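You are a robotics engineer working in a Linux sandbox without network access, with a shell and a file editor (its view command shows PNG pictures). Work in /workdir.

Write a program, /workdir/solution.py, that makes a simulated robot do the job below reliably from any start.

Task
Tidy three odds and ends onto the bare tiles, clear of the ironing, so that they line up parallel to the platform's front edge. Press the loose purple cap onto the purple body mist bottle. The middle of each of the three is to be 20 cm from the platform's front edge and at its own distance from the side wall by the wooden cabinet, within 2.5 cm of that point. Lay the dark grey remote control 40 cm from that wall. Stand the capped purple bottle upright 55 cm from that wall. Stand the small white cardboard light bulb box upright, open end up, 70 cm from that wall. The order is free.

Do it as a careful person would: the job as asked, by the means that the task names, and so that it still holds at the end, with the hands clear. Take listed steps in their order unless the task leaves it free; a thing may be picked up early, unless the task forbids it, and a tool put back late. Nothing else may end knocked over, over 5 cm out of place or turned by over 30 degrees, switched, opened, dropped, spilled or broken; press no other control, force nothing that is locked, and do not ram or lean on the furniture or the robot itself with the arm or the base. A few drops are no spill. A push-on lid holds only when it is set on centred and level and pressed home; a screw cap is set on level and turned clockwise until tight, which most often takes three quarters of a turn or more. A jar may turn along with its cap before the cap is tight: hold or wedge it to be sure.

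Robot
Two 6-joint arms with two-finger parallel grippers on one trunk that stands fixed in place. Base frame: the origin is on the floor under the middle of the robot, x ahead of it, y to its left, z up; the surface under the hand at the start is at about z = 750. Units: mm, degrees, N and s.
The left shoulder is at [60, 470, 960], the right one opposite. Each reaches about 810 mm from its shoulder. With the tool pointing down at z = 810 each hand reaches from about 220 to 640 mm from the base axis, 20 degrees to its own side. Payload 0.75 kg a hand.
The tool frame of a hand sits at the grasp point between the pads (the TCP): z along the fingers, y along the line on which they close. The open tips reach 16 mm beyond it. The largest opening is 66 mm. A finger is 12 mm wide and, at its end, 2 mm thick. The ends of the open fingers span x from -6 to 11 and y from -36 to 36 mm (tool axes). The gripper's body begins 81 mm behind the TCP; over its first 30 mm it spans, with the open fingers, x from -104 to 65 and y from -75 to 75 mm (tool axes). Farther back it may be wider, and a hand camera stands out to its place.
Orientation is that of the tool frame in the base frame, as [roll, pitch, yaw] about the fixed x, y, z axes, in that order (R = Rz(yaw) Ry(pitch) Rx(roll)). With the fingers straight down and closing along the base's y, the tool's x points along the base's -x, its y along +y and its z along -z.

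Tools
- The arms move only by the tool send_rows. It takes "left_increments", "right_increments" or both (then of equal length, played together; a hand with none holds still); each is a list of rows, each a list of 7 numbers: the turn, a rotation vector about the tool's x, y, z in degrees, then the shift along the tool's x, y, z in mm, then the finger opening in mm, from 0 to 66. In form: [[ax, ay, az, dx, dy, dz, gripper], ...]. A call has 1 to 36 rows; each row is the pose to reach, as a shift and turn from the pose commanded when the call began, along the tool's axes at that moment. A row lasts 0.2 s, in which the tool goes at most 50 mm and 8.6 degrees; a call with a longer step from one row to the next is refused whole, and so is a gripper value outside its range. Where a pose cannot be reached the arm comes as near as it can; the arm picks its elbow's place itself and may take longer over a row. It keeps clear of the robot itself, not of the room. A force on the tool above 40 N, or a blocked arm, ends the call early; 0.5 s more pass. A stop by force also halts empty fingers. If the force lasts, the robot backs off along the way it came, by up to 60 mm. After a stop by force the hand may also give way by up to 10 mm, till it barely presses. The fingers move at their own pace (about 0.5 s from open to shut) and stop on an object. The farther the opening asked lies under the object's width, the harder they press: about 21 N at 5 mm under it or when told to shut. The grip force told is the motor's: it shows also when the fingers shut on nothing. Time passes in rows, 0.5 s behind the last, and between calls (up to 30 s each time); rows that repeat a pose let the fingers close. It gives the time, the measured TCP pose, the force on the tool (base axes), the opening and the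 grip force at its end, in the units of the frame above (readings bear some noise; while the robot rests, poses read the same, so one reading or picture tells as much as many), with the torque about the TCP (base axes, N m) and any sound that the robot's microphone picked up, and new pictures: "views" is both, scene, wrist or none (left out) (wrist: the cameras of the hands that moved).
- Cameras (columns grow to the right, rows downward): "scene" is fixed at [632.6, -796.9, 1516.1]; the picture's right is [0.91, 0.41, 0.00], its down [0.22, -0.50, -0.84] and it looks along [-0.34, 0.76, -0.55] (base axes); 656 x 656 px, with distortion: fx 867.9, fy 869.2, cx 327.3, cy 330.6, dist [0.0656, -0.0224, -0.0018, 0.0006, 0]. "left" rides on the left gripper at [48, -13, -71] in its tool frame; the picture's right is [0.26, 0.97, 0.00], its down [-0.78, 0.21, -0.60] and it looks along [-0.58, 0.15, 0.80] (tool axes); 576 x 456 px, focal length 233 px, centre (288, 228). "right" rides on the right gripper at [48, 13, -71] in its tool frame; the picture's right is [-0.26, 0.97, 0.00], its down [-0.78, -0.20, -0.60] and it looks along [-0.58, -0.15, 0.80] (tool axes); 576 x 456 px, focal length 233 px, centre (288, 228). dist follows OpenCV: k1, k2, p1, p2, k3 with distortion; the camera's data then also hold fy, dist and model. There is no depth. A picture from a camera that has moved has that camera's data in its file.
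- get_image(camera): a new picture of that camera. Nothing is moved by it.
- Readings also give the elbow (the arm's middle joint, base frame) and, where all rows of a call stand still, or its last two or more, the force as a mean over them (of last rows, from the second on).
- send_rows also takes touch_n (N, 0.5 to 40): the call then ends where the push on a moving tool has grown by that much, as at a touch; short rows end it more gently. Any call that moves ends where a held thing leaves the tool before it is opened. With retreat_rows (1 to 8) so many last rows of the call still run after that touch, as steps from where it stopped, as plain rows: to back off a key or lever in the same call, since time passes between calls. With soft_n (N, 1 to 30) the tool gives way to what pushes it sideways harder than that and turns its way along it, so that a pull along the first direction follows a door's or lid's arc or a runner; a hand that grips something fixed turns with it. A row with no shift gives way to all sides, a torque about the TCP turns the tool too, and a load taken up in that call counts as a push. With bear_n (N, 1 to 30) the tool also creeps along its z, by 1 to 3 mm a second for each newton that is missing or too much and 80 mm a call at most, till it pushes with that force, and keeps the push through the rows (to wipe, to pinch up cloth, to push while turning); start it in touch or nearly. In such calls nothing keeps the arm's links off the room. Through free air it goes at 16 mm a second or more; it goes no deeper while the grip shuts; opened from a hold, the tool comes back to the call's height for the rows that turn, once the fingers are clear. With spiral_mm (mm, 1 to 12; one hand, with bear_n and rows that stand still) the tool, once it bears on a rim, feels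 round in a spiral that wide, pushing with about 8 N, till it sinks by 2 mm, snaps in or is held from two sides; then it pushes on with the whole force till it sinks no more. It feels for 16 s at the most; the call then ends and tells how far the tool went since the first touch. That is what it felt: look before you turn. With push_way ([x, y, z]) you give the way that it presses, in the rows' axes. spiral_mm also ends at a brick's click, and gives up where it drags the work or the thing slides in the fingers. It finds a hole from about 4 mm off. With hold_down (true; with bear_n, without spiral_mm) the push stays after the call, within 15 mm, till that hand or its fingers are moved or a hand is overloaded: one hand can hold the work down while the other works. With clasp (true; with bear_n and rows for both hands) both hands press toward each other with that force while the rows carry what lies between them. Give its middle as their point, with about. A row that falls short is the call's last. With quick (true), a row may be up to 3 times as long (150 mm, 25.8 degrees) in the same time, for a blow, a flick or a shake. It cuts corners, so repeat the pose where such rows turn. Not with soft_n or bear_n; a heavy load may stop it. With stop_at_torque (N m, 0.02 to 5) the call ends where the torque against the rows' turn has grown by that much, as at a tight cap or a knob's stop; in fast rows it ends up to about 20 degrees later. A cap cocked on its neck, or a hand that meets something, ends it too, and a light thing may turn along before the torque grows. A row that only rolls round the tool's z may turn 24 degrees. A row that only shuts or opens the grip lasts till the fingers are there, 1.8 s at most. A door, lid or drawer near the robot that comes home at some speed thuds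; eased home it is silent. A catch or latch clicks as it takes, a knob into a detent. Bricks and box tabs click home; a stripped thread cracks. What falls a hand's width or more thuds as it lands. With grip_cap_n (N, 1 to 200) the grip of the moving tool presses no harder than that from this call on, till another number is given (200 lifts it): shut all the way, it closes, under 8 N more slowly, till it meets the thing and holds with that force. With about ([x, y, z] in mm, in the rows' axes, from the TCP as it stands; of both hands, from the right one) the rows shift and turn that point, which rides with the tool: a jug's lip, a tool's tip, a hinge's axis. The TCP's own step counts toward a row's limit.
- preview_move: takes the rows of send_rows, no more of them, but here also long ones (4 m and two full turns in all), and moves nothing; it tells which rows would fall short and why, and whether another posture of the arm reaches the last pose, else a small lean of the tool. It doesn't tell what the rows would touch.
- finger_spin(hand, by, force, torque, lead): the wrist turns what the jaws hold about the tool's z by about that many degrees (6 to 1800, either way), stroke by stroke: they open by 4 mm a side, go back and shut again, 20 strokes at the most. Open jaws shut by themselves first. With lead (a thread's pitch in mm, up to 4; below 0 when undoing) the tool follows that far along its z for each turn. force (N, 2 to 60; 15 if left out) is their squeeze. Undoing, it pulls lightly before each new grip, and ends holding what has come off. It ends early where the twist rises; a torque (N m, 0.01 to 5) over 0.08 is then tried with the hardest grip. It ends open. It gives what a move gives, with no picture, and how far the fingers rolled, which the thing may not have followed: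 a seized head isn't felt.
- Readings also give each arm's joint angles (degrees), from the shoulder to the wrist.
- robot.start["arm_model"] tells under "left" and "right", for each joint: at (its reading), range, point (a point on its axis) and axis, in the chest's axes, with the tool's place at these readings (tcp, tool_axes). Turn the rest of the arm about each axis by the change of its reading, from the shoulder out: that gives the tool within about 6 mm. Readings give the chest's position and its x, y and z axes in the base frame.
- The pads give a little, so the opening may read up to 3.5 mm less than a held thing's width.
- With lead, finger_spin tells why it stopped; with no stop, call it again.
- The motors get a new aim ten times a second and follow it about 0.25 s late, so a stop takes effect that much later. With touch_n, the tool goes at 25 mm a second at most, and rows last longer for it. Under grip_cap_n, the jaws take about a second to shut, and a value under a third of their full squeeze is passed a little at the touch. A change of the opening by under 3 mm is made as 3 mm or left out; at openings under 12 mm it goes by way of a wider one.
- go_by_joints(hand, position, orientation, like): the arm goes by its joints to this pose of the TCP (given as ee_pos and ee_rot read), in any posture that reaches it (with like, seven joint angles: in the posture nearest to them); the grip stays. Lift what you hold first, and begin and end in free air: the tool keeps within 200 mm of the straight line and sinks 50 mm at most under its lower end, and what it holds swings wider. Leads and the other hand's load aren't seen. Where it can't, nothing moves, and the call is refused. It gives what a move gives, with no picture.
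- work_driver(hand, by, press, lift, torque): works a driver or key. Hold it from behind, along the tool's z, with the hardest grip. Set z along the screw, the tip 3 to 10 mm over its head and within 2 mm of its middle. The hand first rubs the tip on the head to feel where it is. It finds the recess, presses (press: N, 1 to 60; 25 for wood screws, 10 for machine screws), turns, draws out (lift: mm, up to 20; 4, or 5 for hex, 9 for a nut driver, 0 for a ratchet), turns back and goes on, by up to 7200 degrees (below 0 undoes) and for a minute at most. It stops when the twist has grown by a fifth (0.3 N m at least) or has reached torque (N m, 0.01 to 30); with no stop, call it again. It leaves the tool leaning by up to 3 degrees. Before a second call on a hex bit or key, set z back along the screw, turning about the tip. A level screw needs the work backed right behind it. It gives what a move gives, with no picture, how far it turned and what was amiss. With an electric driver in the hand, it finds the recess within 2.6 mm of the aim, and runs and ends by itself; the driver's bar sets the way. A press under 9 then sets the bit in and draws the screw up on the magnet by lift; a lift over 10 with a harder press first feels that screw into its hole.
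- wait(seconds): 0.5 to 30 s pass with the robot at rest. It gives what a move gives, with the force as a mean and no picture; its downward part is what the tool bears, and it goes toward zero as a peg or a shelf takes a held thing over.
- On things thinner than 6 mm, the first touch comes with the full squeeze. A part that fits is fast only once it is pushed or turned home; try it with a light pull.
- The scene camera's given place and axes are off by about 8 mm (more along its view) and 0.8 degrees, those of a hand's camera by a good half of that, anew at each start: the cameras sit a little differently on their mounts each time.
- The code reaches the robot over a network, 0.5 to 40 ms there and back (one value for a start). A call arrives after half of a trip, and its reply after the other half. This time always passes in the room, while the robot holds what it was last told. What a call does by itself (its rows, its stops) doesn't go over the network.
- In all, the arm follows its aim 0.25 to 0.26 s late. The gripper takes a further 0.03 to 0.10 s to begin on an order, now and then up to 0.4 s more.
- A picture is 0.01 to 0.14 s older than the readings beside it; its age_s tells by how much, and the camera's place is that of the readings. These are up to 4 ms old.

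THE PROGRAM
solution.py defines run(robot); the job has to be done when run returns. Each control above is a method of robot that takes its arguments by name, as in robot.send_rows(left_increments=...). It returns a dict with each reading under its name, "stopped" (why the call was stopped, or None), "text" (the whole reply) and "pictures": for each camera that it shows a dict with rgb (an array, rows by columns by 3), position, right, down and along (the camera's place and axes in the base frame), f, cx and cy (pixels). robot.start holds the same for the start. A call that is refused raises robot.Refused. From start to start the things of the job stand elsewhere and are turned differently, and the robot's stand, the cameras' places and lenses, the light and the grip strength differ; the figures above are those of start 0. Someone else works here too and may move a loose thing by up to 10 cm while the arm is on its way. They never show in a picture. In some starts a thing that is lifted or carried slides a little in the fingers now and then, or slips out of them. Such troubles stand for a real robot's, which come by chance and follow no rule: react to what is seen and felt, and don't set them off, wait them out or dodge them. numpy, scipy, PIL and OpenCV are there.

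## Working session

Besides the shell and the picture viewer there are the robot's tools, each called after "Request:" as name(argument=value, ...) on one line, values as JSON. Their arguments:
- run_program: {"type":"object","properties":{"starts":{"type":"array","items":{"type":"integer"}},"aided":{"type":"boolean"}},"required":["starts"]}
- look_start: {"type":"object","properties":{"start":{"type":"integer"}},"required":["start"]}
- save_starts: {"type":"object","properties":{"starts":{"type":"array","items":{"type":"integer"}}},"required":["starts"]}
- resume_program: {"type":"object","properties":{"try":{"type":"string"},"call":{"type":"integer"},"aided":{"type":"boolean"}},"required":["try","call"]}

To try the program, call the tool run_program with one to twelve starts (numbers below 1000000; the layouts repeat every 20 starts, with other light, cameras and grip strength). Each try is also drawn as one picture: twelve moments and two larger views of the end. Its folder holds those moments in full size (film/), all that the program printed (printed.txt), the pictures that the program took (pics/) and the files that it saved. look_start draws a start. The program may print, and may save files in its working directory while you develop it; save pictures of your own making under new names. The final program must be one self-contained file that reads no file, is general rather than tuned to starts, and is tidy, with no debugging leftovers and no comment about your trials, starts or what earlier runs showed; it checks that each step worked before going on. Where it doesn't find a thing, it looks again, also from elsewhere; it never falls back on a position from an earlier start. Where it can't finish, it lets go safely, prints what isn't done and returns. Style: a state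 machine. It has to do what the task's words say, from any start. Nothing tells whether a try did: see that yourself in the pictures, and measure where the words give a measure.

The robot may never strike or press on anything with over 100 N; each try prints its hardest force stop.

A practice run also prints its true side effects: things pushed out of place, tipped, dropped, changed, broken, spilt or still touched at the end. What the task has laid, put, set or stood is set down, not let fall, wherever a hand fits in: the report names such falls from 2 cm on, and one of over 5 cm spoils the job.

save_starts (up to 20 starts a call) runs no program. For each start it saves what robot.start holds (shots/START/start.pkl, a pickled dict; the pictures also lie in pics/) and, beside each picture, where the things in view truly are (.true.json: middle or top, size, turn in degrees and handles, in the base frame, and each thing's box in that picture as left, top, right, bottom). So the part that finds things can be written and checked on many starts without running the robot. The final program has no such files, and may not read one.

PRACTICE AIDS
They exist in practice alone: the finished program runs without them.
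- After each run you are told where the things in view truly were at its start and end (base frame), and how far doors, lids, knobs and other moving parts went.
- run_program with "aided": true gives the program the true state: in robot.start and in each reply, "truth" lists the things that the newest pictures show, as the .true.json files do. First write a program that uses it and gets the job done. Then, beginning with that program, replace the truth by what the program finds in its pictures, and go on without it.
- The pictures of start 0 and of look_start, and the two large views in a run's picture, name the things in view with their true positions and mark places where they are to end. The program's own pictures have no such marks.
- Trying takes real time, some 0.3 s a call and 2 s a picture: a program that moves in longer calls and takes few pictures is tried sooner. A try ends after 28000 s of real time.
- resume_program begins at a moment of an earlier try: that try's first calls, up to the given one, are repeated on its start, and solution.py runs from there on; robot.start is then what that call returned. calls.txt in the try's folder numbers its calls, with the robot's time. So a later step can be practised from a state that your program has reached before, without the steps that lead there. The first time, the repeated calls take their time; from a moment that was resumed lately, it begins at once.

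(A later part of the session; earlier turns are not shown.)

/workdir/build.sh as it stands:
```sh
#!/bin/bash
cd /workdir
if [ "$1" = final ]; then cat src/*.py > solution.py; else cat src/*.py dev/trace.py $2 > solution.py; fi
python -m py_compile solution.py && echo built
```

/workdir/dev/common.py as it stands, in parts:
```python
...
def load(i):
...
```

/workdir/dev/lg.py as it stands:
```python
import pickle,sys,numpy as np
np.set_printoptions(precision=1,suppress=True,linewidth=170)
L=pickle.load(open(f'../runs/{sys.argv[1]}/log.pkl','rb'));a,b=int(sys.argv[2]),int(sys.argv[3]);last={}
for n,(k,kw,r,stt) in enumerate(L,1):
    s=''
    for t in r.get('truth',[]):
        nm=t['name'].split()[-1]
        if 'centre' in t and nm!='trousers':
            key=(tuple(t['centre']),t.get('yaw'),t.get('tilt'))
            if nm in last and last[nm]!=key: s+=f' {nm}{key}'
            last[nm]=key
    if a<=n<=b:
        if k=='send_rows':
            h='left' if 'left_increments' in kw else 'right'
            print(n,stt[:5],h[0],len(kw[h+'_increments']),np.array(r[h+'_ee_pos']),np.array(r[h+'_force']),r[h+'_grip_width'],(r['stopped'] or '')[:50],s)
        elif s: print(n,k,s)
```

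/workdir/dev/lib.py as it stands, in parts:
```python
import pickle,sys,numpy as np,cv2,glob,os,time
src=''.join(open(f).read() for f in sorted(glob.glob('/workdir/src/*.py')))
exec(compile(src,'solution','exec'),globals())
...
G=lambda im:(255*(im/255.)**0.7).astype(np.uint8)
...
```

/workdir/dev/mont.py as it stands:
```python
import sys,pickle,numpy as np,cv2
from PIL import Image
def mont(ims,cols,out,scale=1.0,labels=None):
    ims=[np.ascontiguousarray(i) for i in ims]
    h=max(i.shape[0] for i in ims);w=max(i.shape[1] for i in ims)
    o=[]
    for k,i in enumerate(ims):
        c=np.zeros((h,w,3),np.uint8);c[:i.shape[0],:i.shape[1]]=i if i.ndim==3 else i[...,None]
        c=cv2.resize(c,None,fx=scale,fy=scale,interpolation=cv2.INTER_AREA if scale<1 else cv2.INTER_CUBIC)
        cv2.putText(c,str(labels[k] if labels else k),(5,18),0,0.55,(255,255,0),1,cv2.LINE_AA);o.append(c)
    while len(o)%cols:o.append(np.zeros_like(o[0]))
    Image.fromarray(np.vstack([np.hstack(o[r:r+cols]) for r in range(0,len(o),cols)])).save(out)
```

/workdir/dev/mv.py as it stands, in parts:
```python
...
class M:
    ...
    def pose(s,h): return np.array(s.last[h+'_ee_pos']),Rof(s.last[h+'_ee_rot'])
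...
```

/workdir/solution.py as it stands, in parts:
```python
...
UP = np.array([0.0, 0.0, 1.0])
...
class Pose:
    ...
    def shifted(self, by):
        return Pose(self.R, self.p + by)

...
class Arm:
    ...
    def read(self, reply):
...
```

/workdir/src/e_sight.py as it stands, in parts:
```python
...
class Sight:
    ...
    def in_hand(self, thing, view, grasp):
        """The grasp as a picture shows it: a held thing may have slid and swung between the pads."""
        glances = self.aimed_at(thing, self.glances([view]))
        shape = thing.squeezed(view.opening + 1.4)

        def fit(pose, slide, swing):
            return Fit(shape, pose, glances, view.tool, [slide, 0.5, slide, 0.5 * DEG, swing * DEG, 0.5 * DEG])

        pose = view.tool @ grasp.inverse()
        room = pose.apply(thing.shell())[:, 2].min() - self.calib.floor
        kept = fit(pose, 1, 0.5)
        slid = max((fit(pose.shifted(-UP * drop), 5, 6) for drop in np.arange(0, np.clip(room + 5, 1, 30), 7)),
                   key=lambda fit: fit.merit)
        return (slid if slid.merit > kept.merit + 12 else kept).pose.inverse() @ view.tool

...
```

```bash
cd /workdir; python - <<'E'
def sub(f,a,b):
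    p='/workdir/src/'+f;s=open(p).read();assert s.count(a)==1,(f,a,s.count(a));open(p,'w').write(s.replace(a,b))
sub('e_sight.py','fit(pose.shifted(-UP * drop), 5, 6)','fit(pose.shifted(-UP * drop), 5, 1)')
sub('e_sight.py','a held thing may have slid and swung between the pads.','a held thing may have slid, and swung a little, between the pads.')
E
./build.sh final; diff keep/v2.py solution.py
```

```text
built
1178c1178
<         """The grasp as a picture shows it: a held thing may have slid and swung between the pads."""
---
>         """The grasp as a picture shows it: a held thing may have slid, and swung a little, between the pads."""
1188c1188
<         slid = max((fit(pose.shifted(-UP * drop), 5, 6) for drop in np.arange(0, np.clip(room + 5, 1, 30), 7)),
---
>         slid = max((fit(pose.shifted(-UP * drop), 5, 1) for drop in np.arange(0, np.clip(room + 5, 1, 30), 7)),
```

Request:
run_program(starts=[301,303,306,317,319,300,302,304,305,307,308,309])

```text
start 301: the program ran to its end; ended at 266 s after 198 calls; force stops 0; side effects: none; picture: runs/025_start301/film.png
truly, at the start (base frame, mm): body mist bottle middle [480.0, 33.0, 819.0], turned -4.0 degrees; remote control middle [310.0, 486.0, 759.0], turned -70.0 degrees; tiled platform top [770.0, -70.0, 750.0], turned -90.0 degrees; light bulb box middle [285.0, -168.0, 809.0], turned -167.0 degrees; body mist cap middle [320.0, -50.0, 766.0], turned -90.0 degrees; pink eraser middle [300.0, -280.0, 755.0], turned -90.0 degrees
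truly, at the end (base frame, mm): body mist bottle middle [409.0, 133.0, 818.0], turned -4.0 degrees; remote control middle [409.0, 285.0, 759.0], turned 180.0 degrees; light bulb box middle [409.0, -18.0, 809.0], turned 180.0 degrees; body mist cap middle [409.0, 133.0, 883.0], turned -45.0 degrees; pink eraser middle [300.0, -280.0, 755.0], turned -90.0 degrees
All done.

start 303: the program ran to its end; ended at 285 s after 216 calls; force stops 0; side effects: none; picture: runs/025_start303/film.png
truly, at the start (base frame, mm): body mist bottle middle [480.0, 34.0, 819.0], turned -122.0 degrees; remote control middle [320.0, 485.0, 759.0], turned -70.0 degrees; tiled platform top [770.0, -70.0, 750.0], turned -90.0 degrees; light bulb box middle [366.0, -140.0, 809.0], turned 144.0 degrees; body mist cap middle [320.0, -50.0, 766.0], turned -90.0 degrees; pink eraser middle [300.0, -280.0, 755.0], turned -90.0 degrees
truly, at the end (base frame, mm): body mist bottle middle [409.0, 134.0, 818.0], turned -123.0 degrees; remote control middle [409.0, 283.0, 759.0], turned 180.0 degrees; tiled platform top [770.0, -70.0, 750.0], turned -90.0 degrees; light bulb box middle [408.0, -18.0, 809.0], turned 180.0 degrees; body mist cap middle [409.0, 134.0, 883.0], turned -91.0 degrees; pink eraser middle [300.0, -280.0, 755.0], turned -90.0 degrees
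approach: the remote is not where it was
All done.

start 306: the program ran to its end; ended at 285 s after 216 calls; force stops 0; side effects: none; picture: runs/025_start306/film.png
truly, at the start (base frame, mm): body mist bottle middle [478.0, 130.0, 819.0], turned -123.0 degrees; remote control middle [313.0, 401.0, 759.0], turned -70.0 degrees; tiled platform top [770.0, -20.0, 750.0], turned -90.0 degrees; light bulb box middle [405.0, -4.0, 809.0], turned -131.0 degrees; body mist cap middle [320.0, 0.0, 766.0], turned -90.0 degrees; pink eraser middle [300.0, -230.0, 755.0], turned -90.0 degrees
truly, at the end (base frame, mm): body mist bottle middle [409.0, 182.0, 818.0], turned -123.0 degrees; remote control middle [408.0, 337.0, 759.0], turned -180.0 degrees; light bulb box middle [408.0, 37.0, 809.0], turned -90.0 degrees; body mist cap middle [409.0, 182.0, 883.0], turned -89.0 degrees; pink eraser middle [300.0, -230.0, 755.0], turned -90.0 degrees
approach: the remote is not where it was
All done.

start 317: the program ran to its end; ended at 288 s after 213 calls; force stops 0; side effects: none; picture: runs/025_start317/film.png
truly, at the start (base frame, mm): body mist bottle middle [478.0, 203.0, 819.0], turned -161.0 degrees; remote control middle [377.0, 442.0, 759.0], turned -70.0 degrees; tiled platform top [770.0, -20.0, 750.0], turned -90.0 degrees; light bulb box middle [430.0, -210.0, 809.0], turned 60.0 degrees; body mist cap middle [320.0, 0.0, 766.0], turned -90.0 degrees; pink eraser middle [300.0, -230.0, 755.0], turned -90.0 degrees
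truly, at the end (base frame, mm): body mist bottle middle [410.0, 181.0, 818.0], turned -162.0 degrees; remote control middle [411.0, 333.0, 759.0], turned -180.0 degrees; light bulb box middle [414.0, 33.0, 809.0], turned 89.0 degrees; body mist cap middle [410.0, 181.0, 883.0], turned -72.0 degrees; pink eraser middle [300.0, -230.0, 755.0], turned -90.0 degrees
approach: the remote is not where it was
All done.

start 319: the program ran to its end; ended at 285 s after 211 calls; force stops 0; side effects: none; picture: runs/025_start319/film.png
truly, at the start (base frame, mm): body mist bottle middle [433.0, 8.0, 818.0], turned 17.0 degrees; remote control middle [328.0, 422.0, 759.0], turned -70.0 degrees; tiled platform top [770.0, -20.0, 750.0], turned -90.0 degrees; light bulb box middle [306.0, -139.0, 809.0], turned 14.0 degrees; body mist cap middle [320.0, 0.0, 766.0], turned -90.0 degrees; pink eraser middle [300.0, -230.0, 755.0], turned -90.0 degrees
truly, at the end (base frame, mm): body mist bottle middle [410.0, 185.0, 818.0], turned 17.0 degrees; remote control middle [411.0, 333.0, 759.0], turned 1.0 degrees; light bulb box middle [410.0, 32.0, 809.0], turned 90.0 degrees; body mist cap middle [410.0, 185.0, 883.0], turned -45.0 degrees; pink eraser middle [300.0, -230.0, 755.0], turned -90.0 degrees
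approach: the box is not where it was
All done.

start 300: the program ran to its end; ended at 259 s after 200 calls; force stops 0; side effects: none; picture: runs/025_start300/film.png
truly, at the start (base frame, mm): body mist bottle middle [432.0, 27.0, 818.0], turned 69.0 degrees; remote control middle [374.0, 424.0, 759.0], turned -70.0 degrees; tiled platform top [770.0, -70.0, 750.0], turned -90.0 degrees; light bulb box middle [262.0, -140.0, 809.0], turned 170.0 degrees; body mist cap middle [320.0, -50.0, 766.0], turned -90.0 degrees; pink eraser middle [300.0, -280.0, 755.0], turned -90.0 degrees
truly, at the end (base frame, mm): body mist bottle middle [411.0, 133.0, 818.0], turned 69.0 degrees; remote control middle [410.0, 282.0, 759.0], turned -180.0 degrees; light bulb box middle [409.0, -19.0, 809.0], turned -180.0 degrees; body mist cap middle [411.0, 133.0, 883.0], turned -45.0 degrees; pink eraser middle [300.0, -280.0, 755.0], turned -90.0 degrees
All done.

start 302: the program ran to its end; ended at 265 s after 200 calls; force stops 0; side effects: none; picture: runs/025_start302/film.png
truly, at the start (base frame, mm): body mist bottle middle [495.0, -59.0, 818.0], turned 131.0 degrees; remote control middle [397.0, 292.0, 759.0], turned -70.0 degrees; tiled platform top [820.0, -120.0, 750.0], turned -90.0 degrees; light bulb box middle [365.0, -240.0, 809.0], turned 1.0 degrees; body mist cap middle [370.0, -100.0, 766.0], turned -90.0 degrees; pink eraser middle [350.0, -330.0, 755.0], turned -90.0 degrees
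truly, at the end (base frame, mm): body mist bottle middle [460.0, 85.0, 818.0], turned 131.0 degrees; remote control middle [459.0, 234.0, 759.0], turned -180.0 degrees; light bulb box middle [459.0, -69.0, 809.0], turned 1.0 degrees; pink eraser middle [350.0, -330.0, 755.0], turned -90.0 degrees; body mist cap middle [460.0, 85.0, 883.0], turned -75.0 degrees
All done.

start 304: the program ran to its end; ended at 269 s after 208 calls; force stops 0; side effects: none; picture: runs/025_start304/film.png
truly, at the start (base frame, mm): body mist bottle middle [510.0, -113.0, 818.0], turned -108.0 degrees; remote control middle [342.0, 243.0, 759.0], turned -70.0 degrees; tiled platform top [820.0, -120.0, 750.0], turned -90.0 degrees; light bulb box middle [347.0, -225.0, 809.0], turned 59.0 degrees; body mist cap middle [370.0, -100.0, 766.0], turned -90.0 degrees; pink eraser middle [350.0, -330.0, 755.0], turned -90.0 degrees
truly, at the end (base frame, mm): body mist bottle middle [457.0, 81.0, 818.0], turned -48.0 degrees; remote control middle [458.0, 231.0, 759.0], turned -180.0 degrees; light bulb box middle [457.0, -70.0, 809.0], turned 90.0 degrees; pink eraser middle [350.0, -330.0, 755.0], turned -90.0 degrees; body mist cap middle [457.0, 81.0, 883.0], turned -83.0 degrees
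All done.

start 305: the program ran to its end; ended at 262 s after 195 calls; force stops 0; side effects: none; picture: runs/025_start305/film.png
truly, at the start (base frame, mm): body mist bottle middle [319.0, 88.0, 818.0], turned -137.0 degrees; remote control middle [274.0, 343.0, 759.0], turned -70.0 degrees; tiled platform top [770.0, -20.0, 750.0], turned -90.0 degrees; light bulb box middle [408.0, -188.0, 809.0], turned -19.0 degrees; body mist cap middle [320.0, 0.0, 766.0], turned -90.0 degrees; pink eraser middle [300.0, -230.0, 755.0], turned -90.0 degrees
truly, at the end (base frame, mm): body mist bottle middle [411.0, 182.0, 818.0], turned -122.0 degrees; remote control middle [413.0, 331.0, 759.0], turned 0.0 degrees; light bulb box middle [412.0, 34.0, 809.0], turned 0.0 degrees; body mist cap middle [411.0, 182.0, 883.0], turned -72.0 degrees; pink eraser middle [300.0, -230.0, 755.0], turned -90.0 degrees
All done.

start 307: the program ran to its end; ended at 258 s after 192 calls; force stops 0; side effects: none; picture: runs/025_start307/film.png
truly, at the start (base frame, mm): body mist bottle middle [491.0, 31.0, 818.0], turned -36.0 degrees; remote control middle [455.0, 456.0, 759.0], turned -70.0 degrees; tiled platform top [820.0, -20.0, 750.0], turned -90.0 degrees; light bulb box middle [461.0, -58.0, 809.0], turned -66.0 degrees; body mist cap middle [370.0, 0.0, 766.0], turned -90.0 degrees; pink eraser middle [350.0, -230.0, 755.0], turned -90.0 degrees
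truly, at the end (base frame, mm): body mist bottle middle [454.0, 188.0, 818.0], turned -36.0 degrees; remote control middle [456.0, 338.0, 759.0], turned 180.0 degrees; light bulb box middle [459.0, 34.0, 809.0], turned 0.0 degrees; body mist cap middle [454.0, 188.0, 883.0], turned -90.0 degrees; pink eraser middle [350.0, -230.0, 755.0], turned -90.0 degrees
All done.

start 308: the program ran to its end; ended at 262 s after 199 calls; force stops 0; side effects: none; picture: runs/025_start308/film.png
truly, at the start (base frame, mm): body mist bottle middle [411.0, 79.0, 818.0], turned -43.0 degrees; remote control middle [409.0, 323.0, 759.0], turned -70.0 degrees; tiled platform top [820.0, -120.0, 750.0], turned -90.0 degrees; light bulb box middle [324.0, -229.0, 809.0], turned 145.0 degrees; body mist cap middle [370.0, -100.0, 766.0], turned -90.0 degrees; pink eraser middle [350.0, -330.0, 755.0], turned -90.0 degrees
truly, at the end (base frame, mm): body mist bottle middle [460.0, 80.0, 818.0], turned -43.0 degrees; remote control middle [458.0, 232.0, 759.0], turned 180.0 degrees; light bulb box middle [459.0, -70.0, 809.0], turned 180.0 degrees; pink eraser middle [350.0, -330.0, 755.0], turned -90.0 degrees; body mist cap middle [460.0, 80.0, 883.0], turned -76.0 degrees
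All done.

start 309: the program ran to its end; ended at 259 s after 200 calls; force stops 0; side effects: none; picture: runs/025_start309/film.png
truly, at the start (base frame, mm): body mist bottle middle [374.0, 128.0, 818.0], turned -152.0 degrees; remote control middle [279.0, 363.0, 759.0], turned -70.0 degrees; tiled platform top [770.0, -20.0, 750.0], turned -90.0 degrees; light bulb box middle [302.0, -156.0, 809.0], turned 125.0 degrees; body mist cap middle [320.0, 0.0, 766.0], turned -90.0 degrees; pink eraser middle [300.0, -230.0, 755.0], turned -90.0 degrees
truly, at the end (base frame, mm): body mist bottle middle [411.0, 184.0, 818.0], turned -151.0 degrees; remote control middle [413.0, 329.0, 759.0], turned 0.0 degrees; light bulb box middle [413.0, 32.0, 809.0], turned 179.0 degrees; body mist cap middle [411.0, 184.0, 883.0], turned -60.0 degrees; pink eraser middle [300.0, -230.0, 755.0], turned -90.0 degrees
All done.
```

Request:
run_program(starts=[310,311,312,313,314,315,316,318,5021,5046,5067,5083])

```text
start 310: the program ran to its end; ended at 267 s after 207 calls; force stops 0; side effects: none; picture: runs/026_start310/film.png
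truly, at the start (base frame, mm): body mist bottle middle [386.0, -84.0, 818.0], turned -141.0 degrees; remote control middle [342.0, 359.0, 759.0], turned -70.0 degrees; tiled platform top [770.0, -120.0, 750.0], turned -90.0 degrees; light bulb box middle [368.0, -199.0, 809.0], turned 72.0 degrees; body mist cap middle [320.0, -100.0, 766.0], turned -90.0 degrees; pink eraser middle [300.0, -330.0, 755.0], turned -90.0 degrees
truly, at the end (base frame, mm): body mist bottle middle [409.0, 77.0, 818.0], turned -141.0 degrees; remote control middle [411.0, 232.0, 759.0], turned 180.0 degrees; light bulb box middle [409.0, -72.0, 809.0], turned 91.0 degrees; pink eraser middle [300.0, -330.0, 755.0], turned -90.0 degrees; body mist cap middle [409.0, 77.0, 883.0], turned -74.0 degrees
All done.

start 311: the program ran to its end; ended at 325 s after 247 calls; force stops 0; side effects: none; picture: runs/026_start311/film.png
truly, at the start (base frame, mm): body mist bottle middle [395.0, 2.0, 818.0], turned 40.0 degrees; remote control middle [357.0, 390.0, 759.0], turned -70.0 degrees; tiled platform top [770.0, -120.0, 750.0], turned -90.0 degrees; light bulb box middle [273.0, -229.0, 809.0], turned 67.0 degrees; body mist cap middle [320.0, -100.0, 766.0], turned -90.0 degrees; pink eraser middle [300.0, -330.0, 755.0], turned -90.0 degrees
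truly, at the end (base frame, mm): body mist bottle middle [410.0, 79.0, 818.0], turned 40.0 degrees; remote control middle [410.0, 231.0, 759.0], turned 180.0 degrees; light bulb box middle [411.0, -68.0, 809.0], turned 90.0 degrees; pink eraser middle [300.0, -330.0, 755.0], turned -90.0 degrees; body mist cap middle [410.0, 79.0, 883.0], turned -45.0 degrees
approach: the fingers met something on their way down to the cap
approach: the remote is not where it was
All done.

start 312: the program ran to its end; ended at 251 s after 196 calls; force stops 0; side effects: none; picture: runs/026_start312/film.png
truly, at the start (base frame, mm): body mist bottle middle [343.0, 26.0, 818.0], turned 66.0 degrees; remote control middle [375.0, 408.0, 759.0], turned -70.0 degrees; tiled platform top [770.0, -120.0, 750.0], turned -90.0 degrees; light bulb box middle [347.0, -234.0, 809.0], turned 111.0 degrees; body mist cap middle [320.0, -100.0, 766.0], turned -90.0 degrees; pink eraser middle [300.0, -330.0, 755.0], turned -90.0 degrees
truly, at the end (base frame, mm): body mist bottle middle [411.0, 80.0, 818.0], turned 66.0 degrees; remote control middle [409.0, 235.0, 759.0], turned 180.0 degrees; light bulb box middle [409.0, -68.0, 809.0], turned 180.0 degrees; pink eraser middle [300.0, -330.0, 755.0], turned -90.0 degrees; body mist cap middle [411.0, 80.0, 883.0], turned -60.0 degrees
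All done.

start 313: the program ran to its end; ended at 248 s after 197 calls; force stops 0; side effects: none; picture: runs/026_start313/film.png
truly, at the start (base frame, mm): body mist bottle middle [447.0, 69.0, 818.0], turned 103.0 degrees; remote control middle [336.0, 540.0, 759.0], turned -70.0 degrees; tiled platform top [770.0, -20.0, 750.0], turned -90.0 degrees; light bulb box middle [410.0, -175.0, 809.0], turned -114.0 degrees; body mist cap middle [320.0, 0.0, 766.0], turned -90.0 degrees; pink eraser middle [300.0, -230.0, 755.0], turned -90.0 degrees
truly, at the end (base frame, mm): body mist bottle middle [412.0, 182.0, 818.0], turned 103.0 degrees; remote control middle [409.0, 333.0, 759.0], turned 180.0 degrees; light bulb box middle [411.0, 35.0, 809.0], turned -91.0 degrees; body mist cap middle [412.0, 182.0, 883.0], turned -74.0 degrees; pink eraser middle [300.0, -230.0, 755.0], turned -90.0 degrees
All done.

start 314: the program ran to its end; ended at 316 s after 241 calls; force stops 0; side effects: none; picture: runs/026_start314/film.png
truly, at the start (base frame, mm): body mist bottle middle [485.0, -24.0, 818.0], turned -27.0 degrees; remote control middle [443.0, 337.0, 759.0], turned -70.0 degrees; tiled platform top [820.0, -70.0, 750.0], turned -90.0 degrees; light bulb box middle [478.0, -131.0, 809.0], turned -7.0 degrees; body mist cap middle [370.0, -50.0, 766.0], turned -90.0 degrees; pink eraser middle [350.0, -280.0, 755.0], turned -90.0 degrees
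truly, at the end (base frame, mm): body mist bottle middle [459.0, 134.0, 818.0], turned -26.0 degrees; remote control middle [459.0, 284.0, 759.0], turned 180.0 degrees; light bulb box middle [462.0, -15.0, 809.0], turned 0.0 degrees; body mist cap middle [459.0, 134.0, 883.0], turned -90.0 degrees; pink eraser middle [350.0, -280.0, 755.0], turned -90.0 degrees
approach: the fingers met something on their way down to the bottle
approach: the box is not where it was
All done.

start 315: the program ran to its end; ended at 249 s after 197 calls; force stops 0; side effects: none; picture: runs/026_start315/film.png
truly, at the start (base frame, mm): body mist bottle middle [438.0, 176.0, 818.0], turned 78.0 degrees; remote control middle [327.0, 520.0, 759.0], turned -70.0 degrees; tiled platform top [770.0, -20.0, 750.0], turned -90.0 degrees; light bulb box middle [401.0, -114.0, 809.0], turned -23.0 degrees; body mist cap middle [320.0, 0.0, 766.0], turned -90.0 degrees; pink eraser middle [300.0, -230.0, 755.0], turned -90.0 degrees
truly, at the end (base frame, mm): body mist bottle middle [409.0, 185.0, 818.0], turned 77.0 degrees; remote control middle [411.0, 337.0, 759.0], turned -180.0 degrees; light bulb box middle [414.0, 40.0, 809.0], turned 0.0 degrees; body mist cap middle [409.0, 185.0, 883.0], turned -90.0 degrees; pink eraser middle [300.0, -230.0, 755.0], turned -90.0 degrees
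All done.

start 316: the program ran to its end; ended at 329 s after 261 calls; force stops 0; side effects: none; picture: runs/026_start316/film.png
truly, at the start (base frame, mm): body mist bottle middle [370.0, 59.0, 818.0], turned -121.0 degrees; remote control middle [280.0, 432.0, 759.0], turned -70.0 degrees; tiled platform top [770.0, -70.0, 750.0], turned -90.0 degrees; light bulb box middle [419.0, -275.0, 809.0], turned 86.0 degrees; body mist cap middle [320.0, -50.0, 766.0], turned -90.0 degrees; pink eraser middle [300.0, -280.0, 755.0], turned -90.0 degrees
truly, at the end (base frame, mm): body mist bottle middle [409.0, 133.0, 818.0], turned -120.0 degrees; remote control middle [410.0, 280.0, 759.0], turned 0.0 degrees; tiled platform top [770.0, -70.0, 750.0], turned -90.0 degrees; light bulb box middle [409.0, -18.0, 809.0], turned -180.0 degrees; body mist cap middle [409.0, 133.0, 883.0], turned -74.0 degrees; pink eraser middle [300.0, -280.0, 755.0], turned -90.0 degrees
carry: the box has slid in the fingers
approach: the box is not where it was
All done.

start 318: the program ran to its end; ended at 249 s after 197 calls; force stops 0; side effects: none; picture: runs/026_start318/film.png
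truly, at the start (base frame, mm): body mist bottle middle [432.0, 14.0, 818.0], turned -34.0 degrees; remote control middle [391.0, 380.0, 759.0], turned -70.0 degrees; tiled platform top [820.0, -70.0, 750.0], turned -90.0 degrees; light bulb box middle [359.0, -179.0, 809.0], turned 131.0 degrees; body mist cap middle [370.0, -50.0, 766.0], turned -90.0 degrees; pink eraser middle [350.0, -280.0, 755.0], turned -90.0 degrees
truly, at the end (base frame, mm): body mist bottle middle [458.0, 132.0, 818.0], turned -35.0 degrees; remote control middle [457.0, 284.0, 759.0], turned 180.0 degrees; tiled platform top [820.0, -70.0, 750.0], turned -90.0 degrees; light bulb box middle [456.0, -17.0, 809.0], turned 180.0 degrees; body mist cap middle [458.0, 132.0, 883.0], turned -60.0 degrees; pink eraser middle [350.0, -280.0, 755.0], turned -90.0 degrees
All done.

start 5021: the program ran to its end; ended at 253 s after 198 calls; force stops 0; side effects: none; picture: runs/026_start5021/film.png
truly, at the start (base frame, mm): body mist bottle middle [480.0, 33.0, 819.0], turned -4.0 degrees; remote control middle [310.0, 486.0, 759.0], turned -70.0 degrees; tiled platform top [770.0, -70.0, 750.0], turned -90.0 degrees; light bulb box middle [285.0, -168.0, 809.0], turned -167.0 degrees; body mist cap middle [320.0, -50.0, 766.0], turned -90.0 degrees; pink eraser middle [300.0, -280.0, 755.0], turned -90.0 degrees
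truly, at the end (base frame, mm): body mist bottle middle [408.0, 133.0, 818.0], turned -4.0 degrees; remote control middle [410.0, 285.0, 759.0], turned -180.0 degrees; light bulb box middle [408.0, -16.0, 809.0], turned -180.0 degrees; body mist cap middle [408.0, 133.0, 883.0], turned -45.0 degrees; pink eraser middle [300.0, -280.0, 755.0], turned -90.0 degrees
All done.

start 5046: the program ran to its end; ended at 257 s after 199 calls; force stops 0; side effects: none; picture: runs/026_start5046/film.png
truly, at the start (base frame, mm): body mist bottle middle [478.0, 130.0, 819.0], turned -123.0 degrees; remote control middle [313.0, 401.0, 759.0], turned -70.0 degrees; tiled platform top [770.0, -20.0, 750.0], turned -90.0 degrees; light bulb box middle [405.0, -4.0, 809.0], turned -131.0 degrees; body mist cap middle [320.0, 0.0, 766.0], turned -90.0 degrees; pink eraser middle [300.0, -230.0, 755.0], turned -90.0 degrees
truly, at the end (base frame, mm): body mist bottle middle [410.0, 184.0, 818.0], turned -124.0 degrees; remote control middle [409.0, 332.0, 759.0], turned 180.0 degrees; tiled platform top [770.0, -20.0, 750.0], turned -90.0 degrees; light bulb box middle [411.0, 35.0, 809.0], turned -90.0 degrees; body mist cap middle [410.0, 184.0, 883.0], turned -83.0 degrees; pink eraser middle [300.0, -230.0, 755.0], turned -90.0 degrees
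All done.

start 5067: the program ran to its end; ended at 255 s after 196 calls; force stops 0; side effects: none; picture: runs/026_start5067/film.png
truly, at the start (base frame, mm): body mist bottle middle [491.0, 31.0, 818.0], turned -36.0 degrees; remote control middle [455.0, 456.0, 759.0], turned -70.0 degrees; tiled platform top [820.0, -20.0, 750.0], turned -90.0 degrees; light bulb box middle [461.0, -58.0, 809.0], turned -66.0 degrees; body mist cap middle [370.0, 0.0, 766.0], turned -90.0 degrees; pink eraser middle [350.0, -230.0, 755.0], turned -90.0 degrees
truly, at the end (base frame, mm): body mist bottle middle [457.0, 185.0, 818.0], turned -35.0 degrees; remote control middle [460.0, 335.0, 759.0], turned 180.0 degrees; tiled platform top [820.0, -20.0, 750.0], turned -90.0 degrees; light bulb box middle [460.0, 35.0, 809.0], turned 1.0 degrees; body mist cap middle [457.0, 185.0, 883.0], turned -90.0 degrees; pink eraser middle [350.0, -230.0, 755.0], turned -90.0 degrees
All done.

start 5083: the program ran to its end; ended at 327 s after 256 calls; force stops 0; side effects: none; picture: runs/026_start5083/film.png
truly, at the start (base frame, mm): body mist bottle middle [480.0, 34.0, 819.0], turned -122.0 degrees; remote control middle [320.0, 485.0, 759.0], turned -70.0 degrees; tiled platform top [770.0, -70.0, 750.0], turned -90.0 degrees; light bulb box middle [366.0, -140.0, 809.0], turned 144.0 degrees; body mist cap middle [320.0, -50.0, 766.0], turned -90.0 degrees; pink eraser middle [300.0, -280.0, 755.0], turned -90.0 degrees
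truly, at the end (base frame, mm): body mist bottle middle [409.0, 133.0, 818.0], turned -123.0 degrees; remote control middle [409.0, 282.0, 759.0], turned 180.0 degrees; light bulb box middle [410.0, -18.0, 809.0], turned 180.0 degrees; body mist cap middle [409.0, 133.0, 883.0], turned -91.0 degrees; pink eraser middle [300.0, -280.0, 755.0], turned -90.0 degrees
carry: the remote has slid in the fingers
put_back: stopped in row 2 (left hand): the held thing left the tool; the commanded pose is now the measured one
grip: stopped in row 4 (left hand): the held thing left the tool; the commanded pose is now the measured one
All done.
```

```bash
cd /workdir/runs; head -c 900 026_start311/calls.txt; echo; ls 026_start311/pics | head -5; ls 026_start311/pics | wc -l; sed -n '20,40p' 026_start314/calls.txt | cut -c1-220
```

```text
1 1.2 s go_by_joints
2 2.0 s go_by_joints
3 5.8 s send_rows
4 5.8 s get_image
5 6.1 s get_image
6 8.3 s send_rows
7 8.4 s get_image
8 8.6 s get_image
9 13.3 s send_rows
10 13.4 s get_image
11 13.6 s get_image
12 20.3 s send_rows
13 20.3 s get_image
14 20.6 s get_image
15 24.9 s send_rows
16 24.9 s get_image
17 25.1 s get_image
18 27.9 s send_rows
19 27.9 s get_image
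20 28.1 s get_image
21 37.5 s send_rows
22 37.5 s get_image
23 39.2 s send_rows
24 39.2 s get_image
25 40.6 s send_rows
26 41.4 s send_rows
27 42.1 s send_rows
28 43.1 s send_rows
29 44.1 s send_rows
30 45.0 s send_rows
31 46.0 s send_rows
32 46.9 s send_rows
33 47.9 s send_rows
34 48.8 s send_rows
35 49.8 s send_rows
36 50.7 s send_rows
37 50.7 s get_image
38 53.6 s send_rows
39 53.6 s get_image
40 55.3 s send_rows
41 55.4 s get_image
42 56.4 s send_rows
43 56.5 s get_image
44 58.7 s send_rows
45 58.8 s get_image
46 60.1 s s
000_left.json
000_left.png
000_right.json
000_right.png
000_scene.json
182
20 26.8 s get_image
21 35.3 s send_rows
22 35.3 s get_image
23 37.2 s send_rows
24 37.2 s get_image
25 38.8 s send_rows
26 39.7 s send_rows
27 40.6 s send_rows
28 41.7 s send_rows
29 42.6 s send_rows
30 43.5 s send_rows
31 44.2 s send_rows
32 45.7 s send_rows
33 46.7 s send_rows
34 47.6 s send_rows
35 48.9 s send_rows
36 49.7 s send_rows
37 54.8 s send_rows
38 54.8 s get_image
39 55.0 s get_image
40 59.1 s send_rows
```

```bash
cd /workdir; cp solution.py keep/v3.py; ./build.sh dev
```

```text
built
```

Request:
run_program(starts=[311,314], aided=true)

```text
start 311: the program ran to its end; ended at 254 s after 201 calls; force stops 0; side effects: none; picture: runs/027_start311/film.png
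truly, at the start (base frame, mm): body mist bottle middle [395.0, 2.0, 818.0], turned 40.0 degrees; remote control middle [357.0, 390.0, 759.0], turned -70.0 degrees; tiled platform top [770.0, -120.0, 750.0], turned -90.0 degrees; light bulb box middle [273.0, -229.0, 809.0], turned 67.0 degrees; body mist cap middle [320.0, -100.0, 766.0], turned -90.0 degrees; pink eraser middle [300.0, -330.0, 755.0], turned -90.0 degrees
truly, at the end (base frame, mm): body mist bottle middle [411.0, 80.0, 818.0], turned 39.0 degrees; remote control middle [411.0, 234.0, 759.0], turned 180.0 degrees; light bulb box middle [410.0, -71.0, 809.0], turned 90.0 degrees; pink eraser middle [300.0, -330.0, 755.0], turned -90.0 degrees; body mist cap middle [411.0, 80.0, 883.0], turned -45.0 degrees
All done.

start 314: the program ran to its end; ended at 288 s after 225 calls; force stops 0; side effects: none; picture: runs/027_start314/film.png
truly, at the start (base frame, mm): body mist bottle middle [485.0, -24.0, 818.0], turned -27.0 degrees; remote control middle [443.0, 337.0, 759.0], turned -70.0 degrees; tiled platform top [820.0, -70.0, 750.0], turned -90.0 degrees; light bulb box middle [478.0, -131.0, 809.0], turned -7.0 degrees; body mist cap middle [370.0, -50.0, 766.0], turned -90.0 degrees; pink eraser middle [350.0, -280.0, 755.0], turned -90.0 degrees
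truly, at the end (base frame, mm): body mist bottle middle [460.0, 133.0, 818.0], turned -26.0 degrees; remote control middle [460.0, 284.0, 759.0], turned -180.0 degrees; light bulb box middle [459.0, -17.0, 809.0], turned 0.0 degrees; body mist cap middle [460.0, 133.0, 883.0], turned -91.0 degrees; pink eraser middle [350.0, -280.0, 755.0], turned -90.0 degrees
approach: the fingers met something on their way down to the bottle
All done.
```

```bash
cd /workdir; ./build.sh final; cmp solution.py keep/v3.py && echo restored; cat runs/027_start311/states.txt; echo; cat runs/027_start314/states.txt
```

```text
built
restored
survey@0 decide@20 approach@20 grip@35 carry@39 set_down@43 let_go@49 look@54 decide@63 approach@63 grip@73 carry@78 press@84 let_go@96 look@101 decide@110 approach@110 grip@133 carry@137 set_down@143 let_go@149 look@154 decide@163 approach@163 grip@172 carry@176 set_down@180 let_go@186 look@191 decide@200 finish@200 report@201
survey@0 decide@20 approach@20 let_go@27 look@32 decide@41 approach@41 grip@62 carry@66 set_down@70 let_go@76 look@81 decide@90 approach@90 grip@102 carry@106 press@112 let_go@125 look@130 decide@139 approach@139 grip@161 carry@165 set_down@167 let_go@173 look@178 decide@187 approach@187 grip@196 carry@200 set_down@204 let_go@210 look@215 decide@224 finish@224 report@225
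```

```bash
cd /workdir/dev; export OMP_NUM_THREADS=1; python lg.py 027_start314 20 32; echo; python lg.py 027_start314 41 63; cat ../runs/027_start314/moves.txt; python - <<'E'
import pickle,numpy as np
np.set_printoptions(precision=2,suppress=True,linewidth=170)
L=pickle.load(open('../runs/027_start314/log.pkl','rb'))
for n in range(21,29):
    k,kw,r,s=L[n-1]
    if k=='send_rows':
        h='left' if 'left_increments' in kw else 'right';print(n,np.array(kw[h+'_increments'][-1]),np.array(r[h+'_joint angles']))
E
```

```text
21 appro l 14 [463.1  10.  931.3] [-14.3  16.5  -2.2] 65.9  
23 appro l 4 [484.1 -28.7 930.5] [ 13.6 -15.4   4.2] 65.9  
25 appro l 2 [481.8 -26.5 917.6] [ 10.1 -11.8   4.6] 65.9  
26 appro l 2 [482.6 -27.4 916.9] [ 5.1 -6.3  5.3] 65.9  
27 appro l 1 [481.3 -27.5 912.5] [ 16.5 -17.6  -0.9] 65.9  
28 let_g l 5 [481.6 -27.2 913. ] [ 10.  -11.8  -3.4] 65.9  
29 let_g l 2 [481.4 -26.9 931.7] [ 2.1 -1.  -8.3] 65.9  
30 let_g l 1 [480.4 -26.5 940.4] [-14.8  16.4  -6.2] 65.9  
31 let_g l 3 [480.5 -26.6 967.2] [-20.1  23.4  -6.7] 65.9  
32 let_g l 1 [482.1 -28.2 961.6] [-11.8  13.7  -2. ] 65.9  

42 appro l 14 [464.5  10.3 932.3] [-14.7  14.8  -1.6] 65.9  
44 appro l 4 [483.2 -28.2 934.5] [ 13.2 -13.7   4.1] 65.9  
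46 appro l 2 [480.5 -25.7 915.6] [ 1.8 -2.   1.6] 65.9  
47 appro l 1 [482.4 -27.4 925.9] [-18.7  20.2  -2.5] 65.9  
48 appro l 1 [483.4 -26.9 925.4] [-18.8  21.   -4.4] 65.9  
49 appro l 1 [483.7 -27.  924.6] [ 1.1 -0.9  4.9] 65.9  
50 appro l 1 [482.2 -26.8 920.6] [-6.8  8.4  1.3] 65.9  
51 appro l 2 [482.8 -26.7 913. ] [ 5.  -4.5  4.4] 65.9  
52 appro l 2 [483.3 -27.1 907.1] [ 2.9 -2.4  5.6] 65.9  
53 appro l 2 [483.  -26.9 898.9] [-2.3  4.   3. ] 65.9  
54 appro l 2 [483.4 -27.2 892. ] [ 2.5 -3.2  5.9] 65.9  
55 appro l 2 [483.2 -27.5 885. ] [ 2.9 -4.   6. ] 65.9  
56 appro l 2 [482.8 -27.1 875.2] [ 2.7 -4.3  4.1] 65.9  
57 appro l 2 [482.8 -26.7 869.3] [ 1.6 -3.3  5.3] 65.9  
58 appro l 2 [483.1 -26.8 861.4] [ 1.7 -2.4  5.4] 65.9  
59 appro l 2 [483.7 -26.6 853.5] [ 2.2 -2.7  5.5] 65.9  
60 appro l 2 [484.2 -25.9 846. ] [ 2.6 -3.5  5.5] 65.9  
61 appro l 2 [484.2 -27.1 839.1] [-4.3  5.2  4.2] 65.9  
63 grip l 5 [483.6 -27.8 837.5] [-14.5  15.8   1.8] 42.1  
MOVE 20 left bottle [481. -22.] az -60 t 23 -> [455. 134.] az -60 t 22 via 0
MOVE 41 left bottle [481. -22.] az -60 t 23 -> [455. 134.] az -60 t 22 via 0
MOVE 90 left cap [366. -49.] az -45 t 22 -> [455. 134.] az -45 t 22 via 0
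MOVE 139 right box [ 474. -128.] az 83 t 23 -> [455. -16.] az 90 t 22 via 0
MOVE 187 left remote [438. 339.] az 20 t 7 -> [454. 284.] az -90 t 7 via 0
21 [   7.36  -32.49   82.46   17.54 -419.15  182.31   66.  ] [ 47.1  39.1   0.   58.8   5.9  58.9 -15.7]
23 [  0.22  -2.46   0.21 -41.56  -1.7    6.91  66.  ] [ 48.   50.6   0.   38.3   5.9  66.1 -14.3]
25 [ 0.2   1.6  -0.27 10.82 -0.46 14.54 66.  ] [ 48.   50.7   0.   40.3   6.   65.  -14.4]
26 [-0.15 -0.09 -0.11  2.25  0.96  7.31 66.  ] [ 48.   50.7   0.   40.5   6.   64.3 -14.4]
27 [ -0.17  -1.8    0.33 -10.23   0.15 -19.72  66.  ] [ 48.   50.7   0.   41.3   6.2  63.8 -14.8]
28 [ 0.  0.  0.  0.  0.  0. 66.] [ 48.   50.6   0.   41.3   6.2  63.8 -14.8]
```

```bash
cd /workdir/runs/026_start311; awk '{printf "%s%s ", $1, ($4=="get_image"?"i":"")}' calls.txt | cut -c1-560; echo; ls pics/*.png | sed 's/pics.//;s/.png//' | tr '\n' ' ' | cut -c1-700
```

```text
1 2 3 4i 5i 6 7i 8i 9 10i 11i 12 13i 14i 15 16i 17i 18 19i 20i 21 22i 23 24i 25 26 27 28 29 30 31 32 33 34 35 36 37i 38 39i 40 41i 42 43i 44 45i 46 47 48 49 50 51i 52 53 54 55 56 57 58i 59i 60 61i 62i 63 64i 65i 66 67i 68 69i 70 71 72 73 74 75 76 77 78 79 80 81i 82i 83 84i 85i 86 87i 88i 89 90i 91 92i 93 94 95 96 97 98 99 100i 101 102i 103 104i 105 106i 107 108i 109 110i 111 112i 113i 114 115 116i 117 118 119 120 121 122 123 124 125 126 127 128 129 130 131 132 133i 134i 135 136i 137i 138 139i 140i 141 142i 143 144i 145 146 147 148 149 150 151 152 153 154

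000_left 000_right 000_scene 005_left 006_right 008_left 009_right 012_left 013_right 016_left 017_right 019_left 020_right 023_left 024_right 027_left 029_left 044_left 046_left 049_left 051_left 053_left 060_left 069_left 070_right 072_left 073_right 076_left 077_right 080_left 082_left 097_left 098_right 100_left 101_right 104_left 105_right 108_left 110_left 119_left 121_left 124_left 126_left 128_left 131_left 133_left 134_left 137_left 157_left 158_right 160_left 161_right 163_left 164_right 167_right 169_right 187_right 189_right 191_right 194_right 196_right 202_right 210_left 211_right 214_left 215_right 217_left 218_right 220_left 222_left 230_left 231_right 234_left 235_right 237_
```

```bash
cd /workdir/dev; python - <<'E'
from lib import *
import json
P='../runs/026_start311/pics/'
names=['080_left','082_left','108_left','110_left','119_left','121_left']
for n in names: print(n,json.load(open(P+n+'.json'))['position'])
mont([G(cv2.imread(P+n+'.png')[...,::-1].copy()) for n in names],3,'../tmp/a.png',0.7,names)
E
sed -n '66,81p' ../runs/026_start311/calls.txt | tr '\n' ';'
```

```text
080_left [309.5, 41.1, 971.0]
082_left [309.9, -26.1, 856.5]
108_left [309.7, 39.2, 977.2]
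110_left [307.8, -26.8, 855.6]
119_left [309.4, -25.6, 815.5]
121_left [309.6, -26.4, 815.0]
66 91.0 s send_rows;67 91.1 s get_image;68 93.9 s send_rows;69 93.9 s get_image;70 95.4 s send_rows;71 96.1 s send_rows;72 97.0 s send_rows;73 98.2 s send_rows;74 98.9 s send_rows;75 100.5 s send_rows;76 101.4 s send_rows;77 102.4 s send_rows;78 103.5 s send_rows;79 104.8 s send_rows;80 109.9 s send_rows;81 109.9 s get_image;
```

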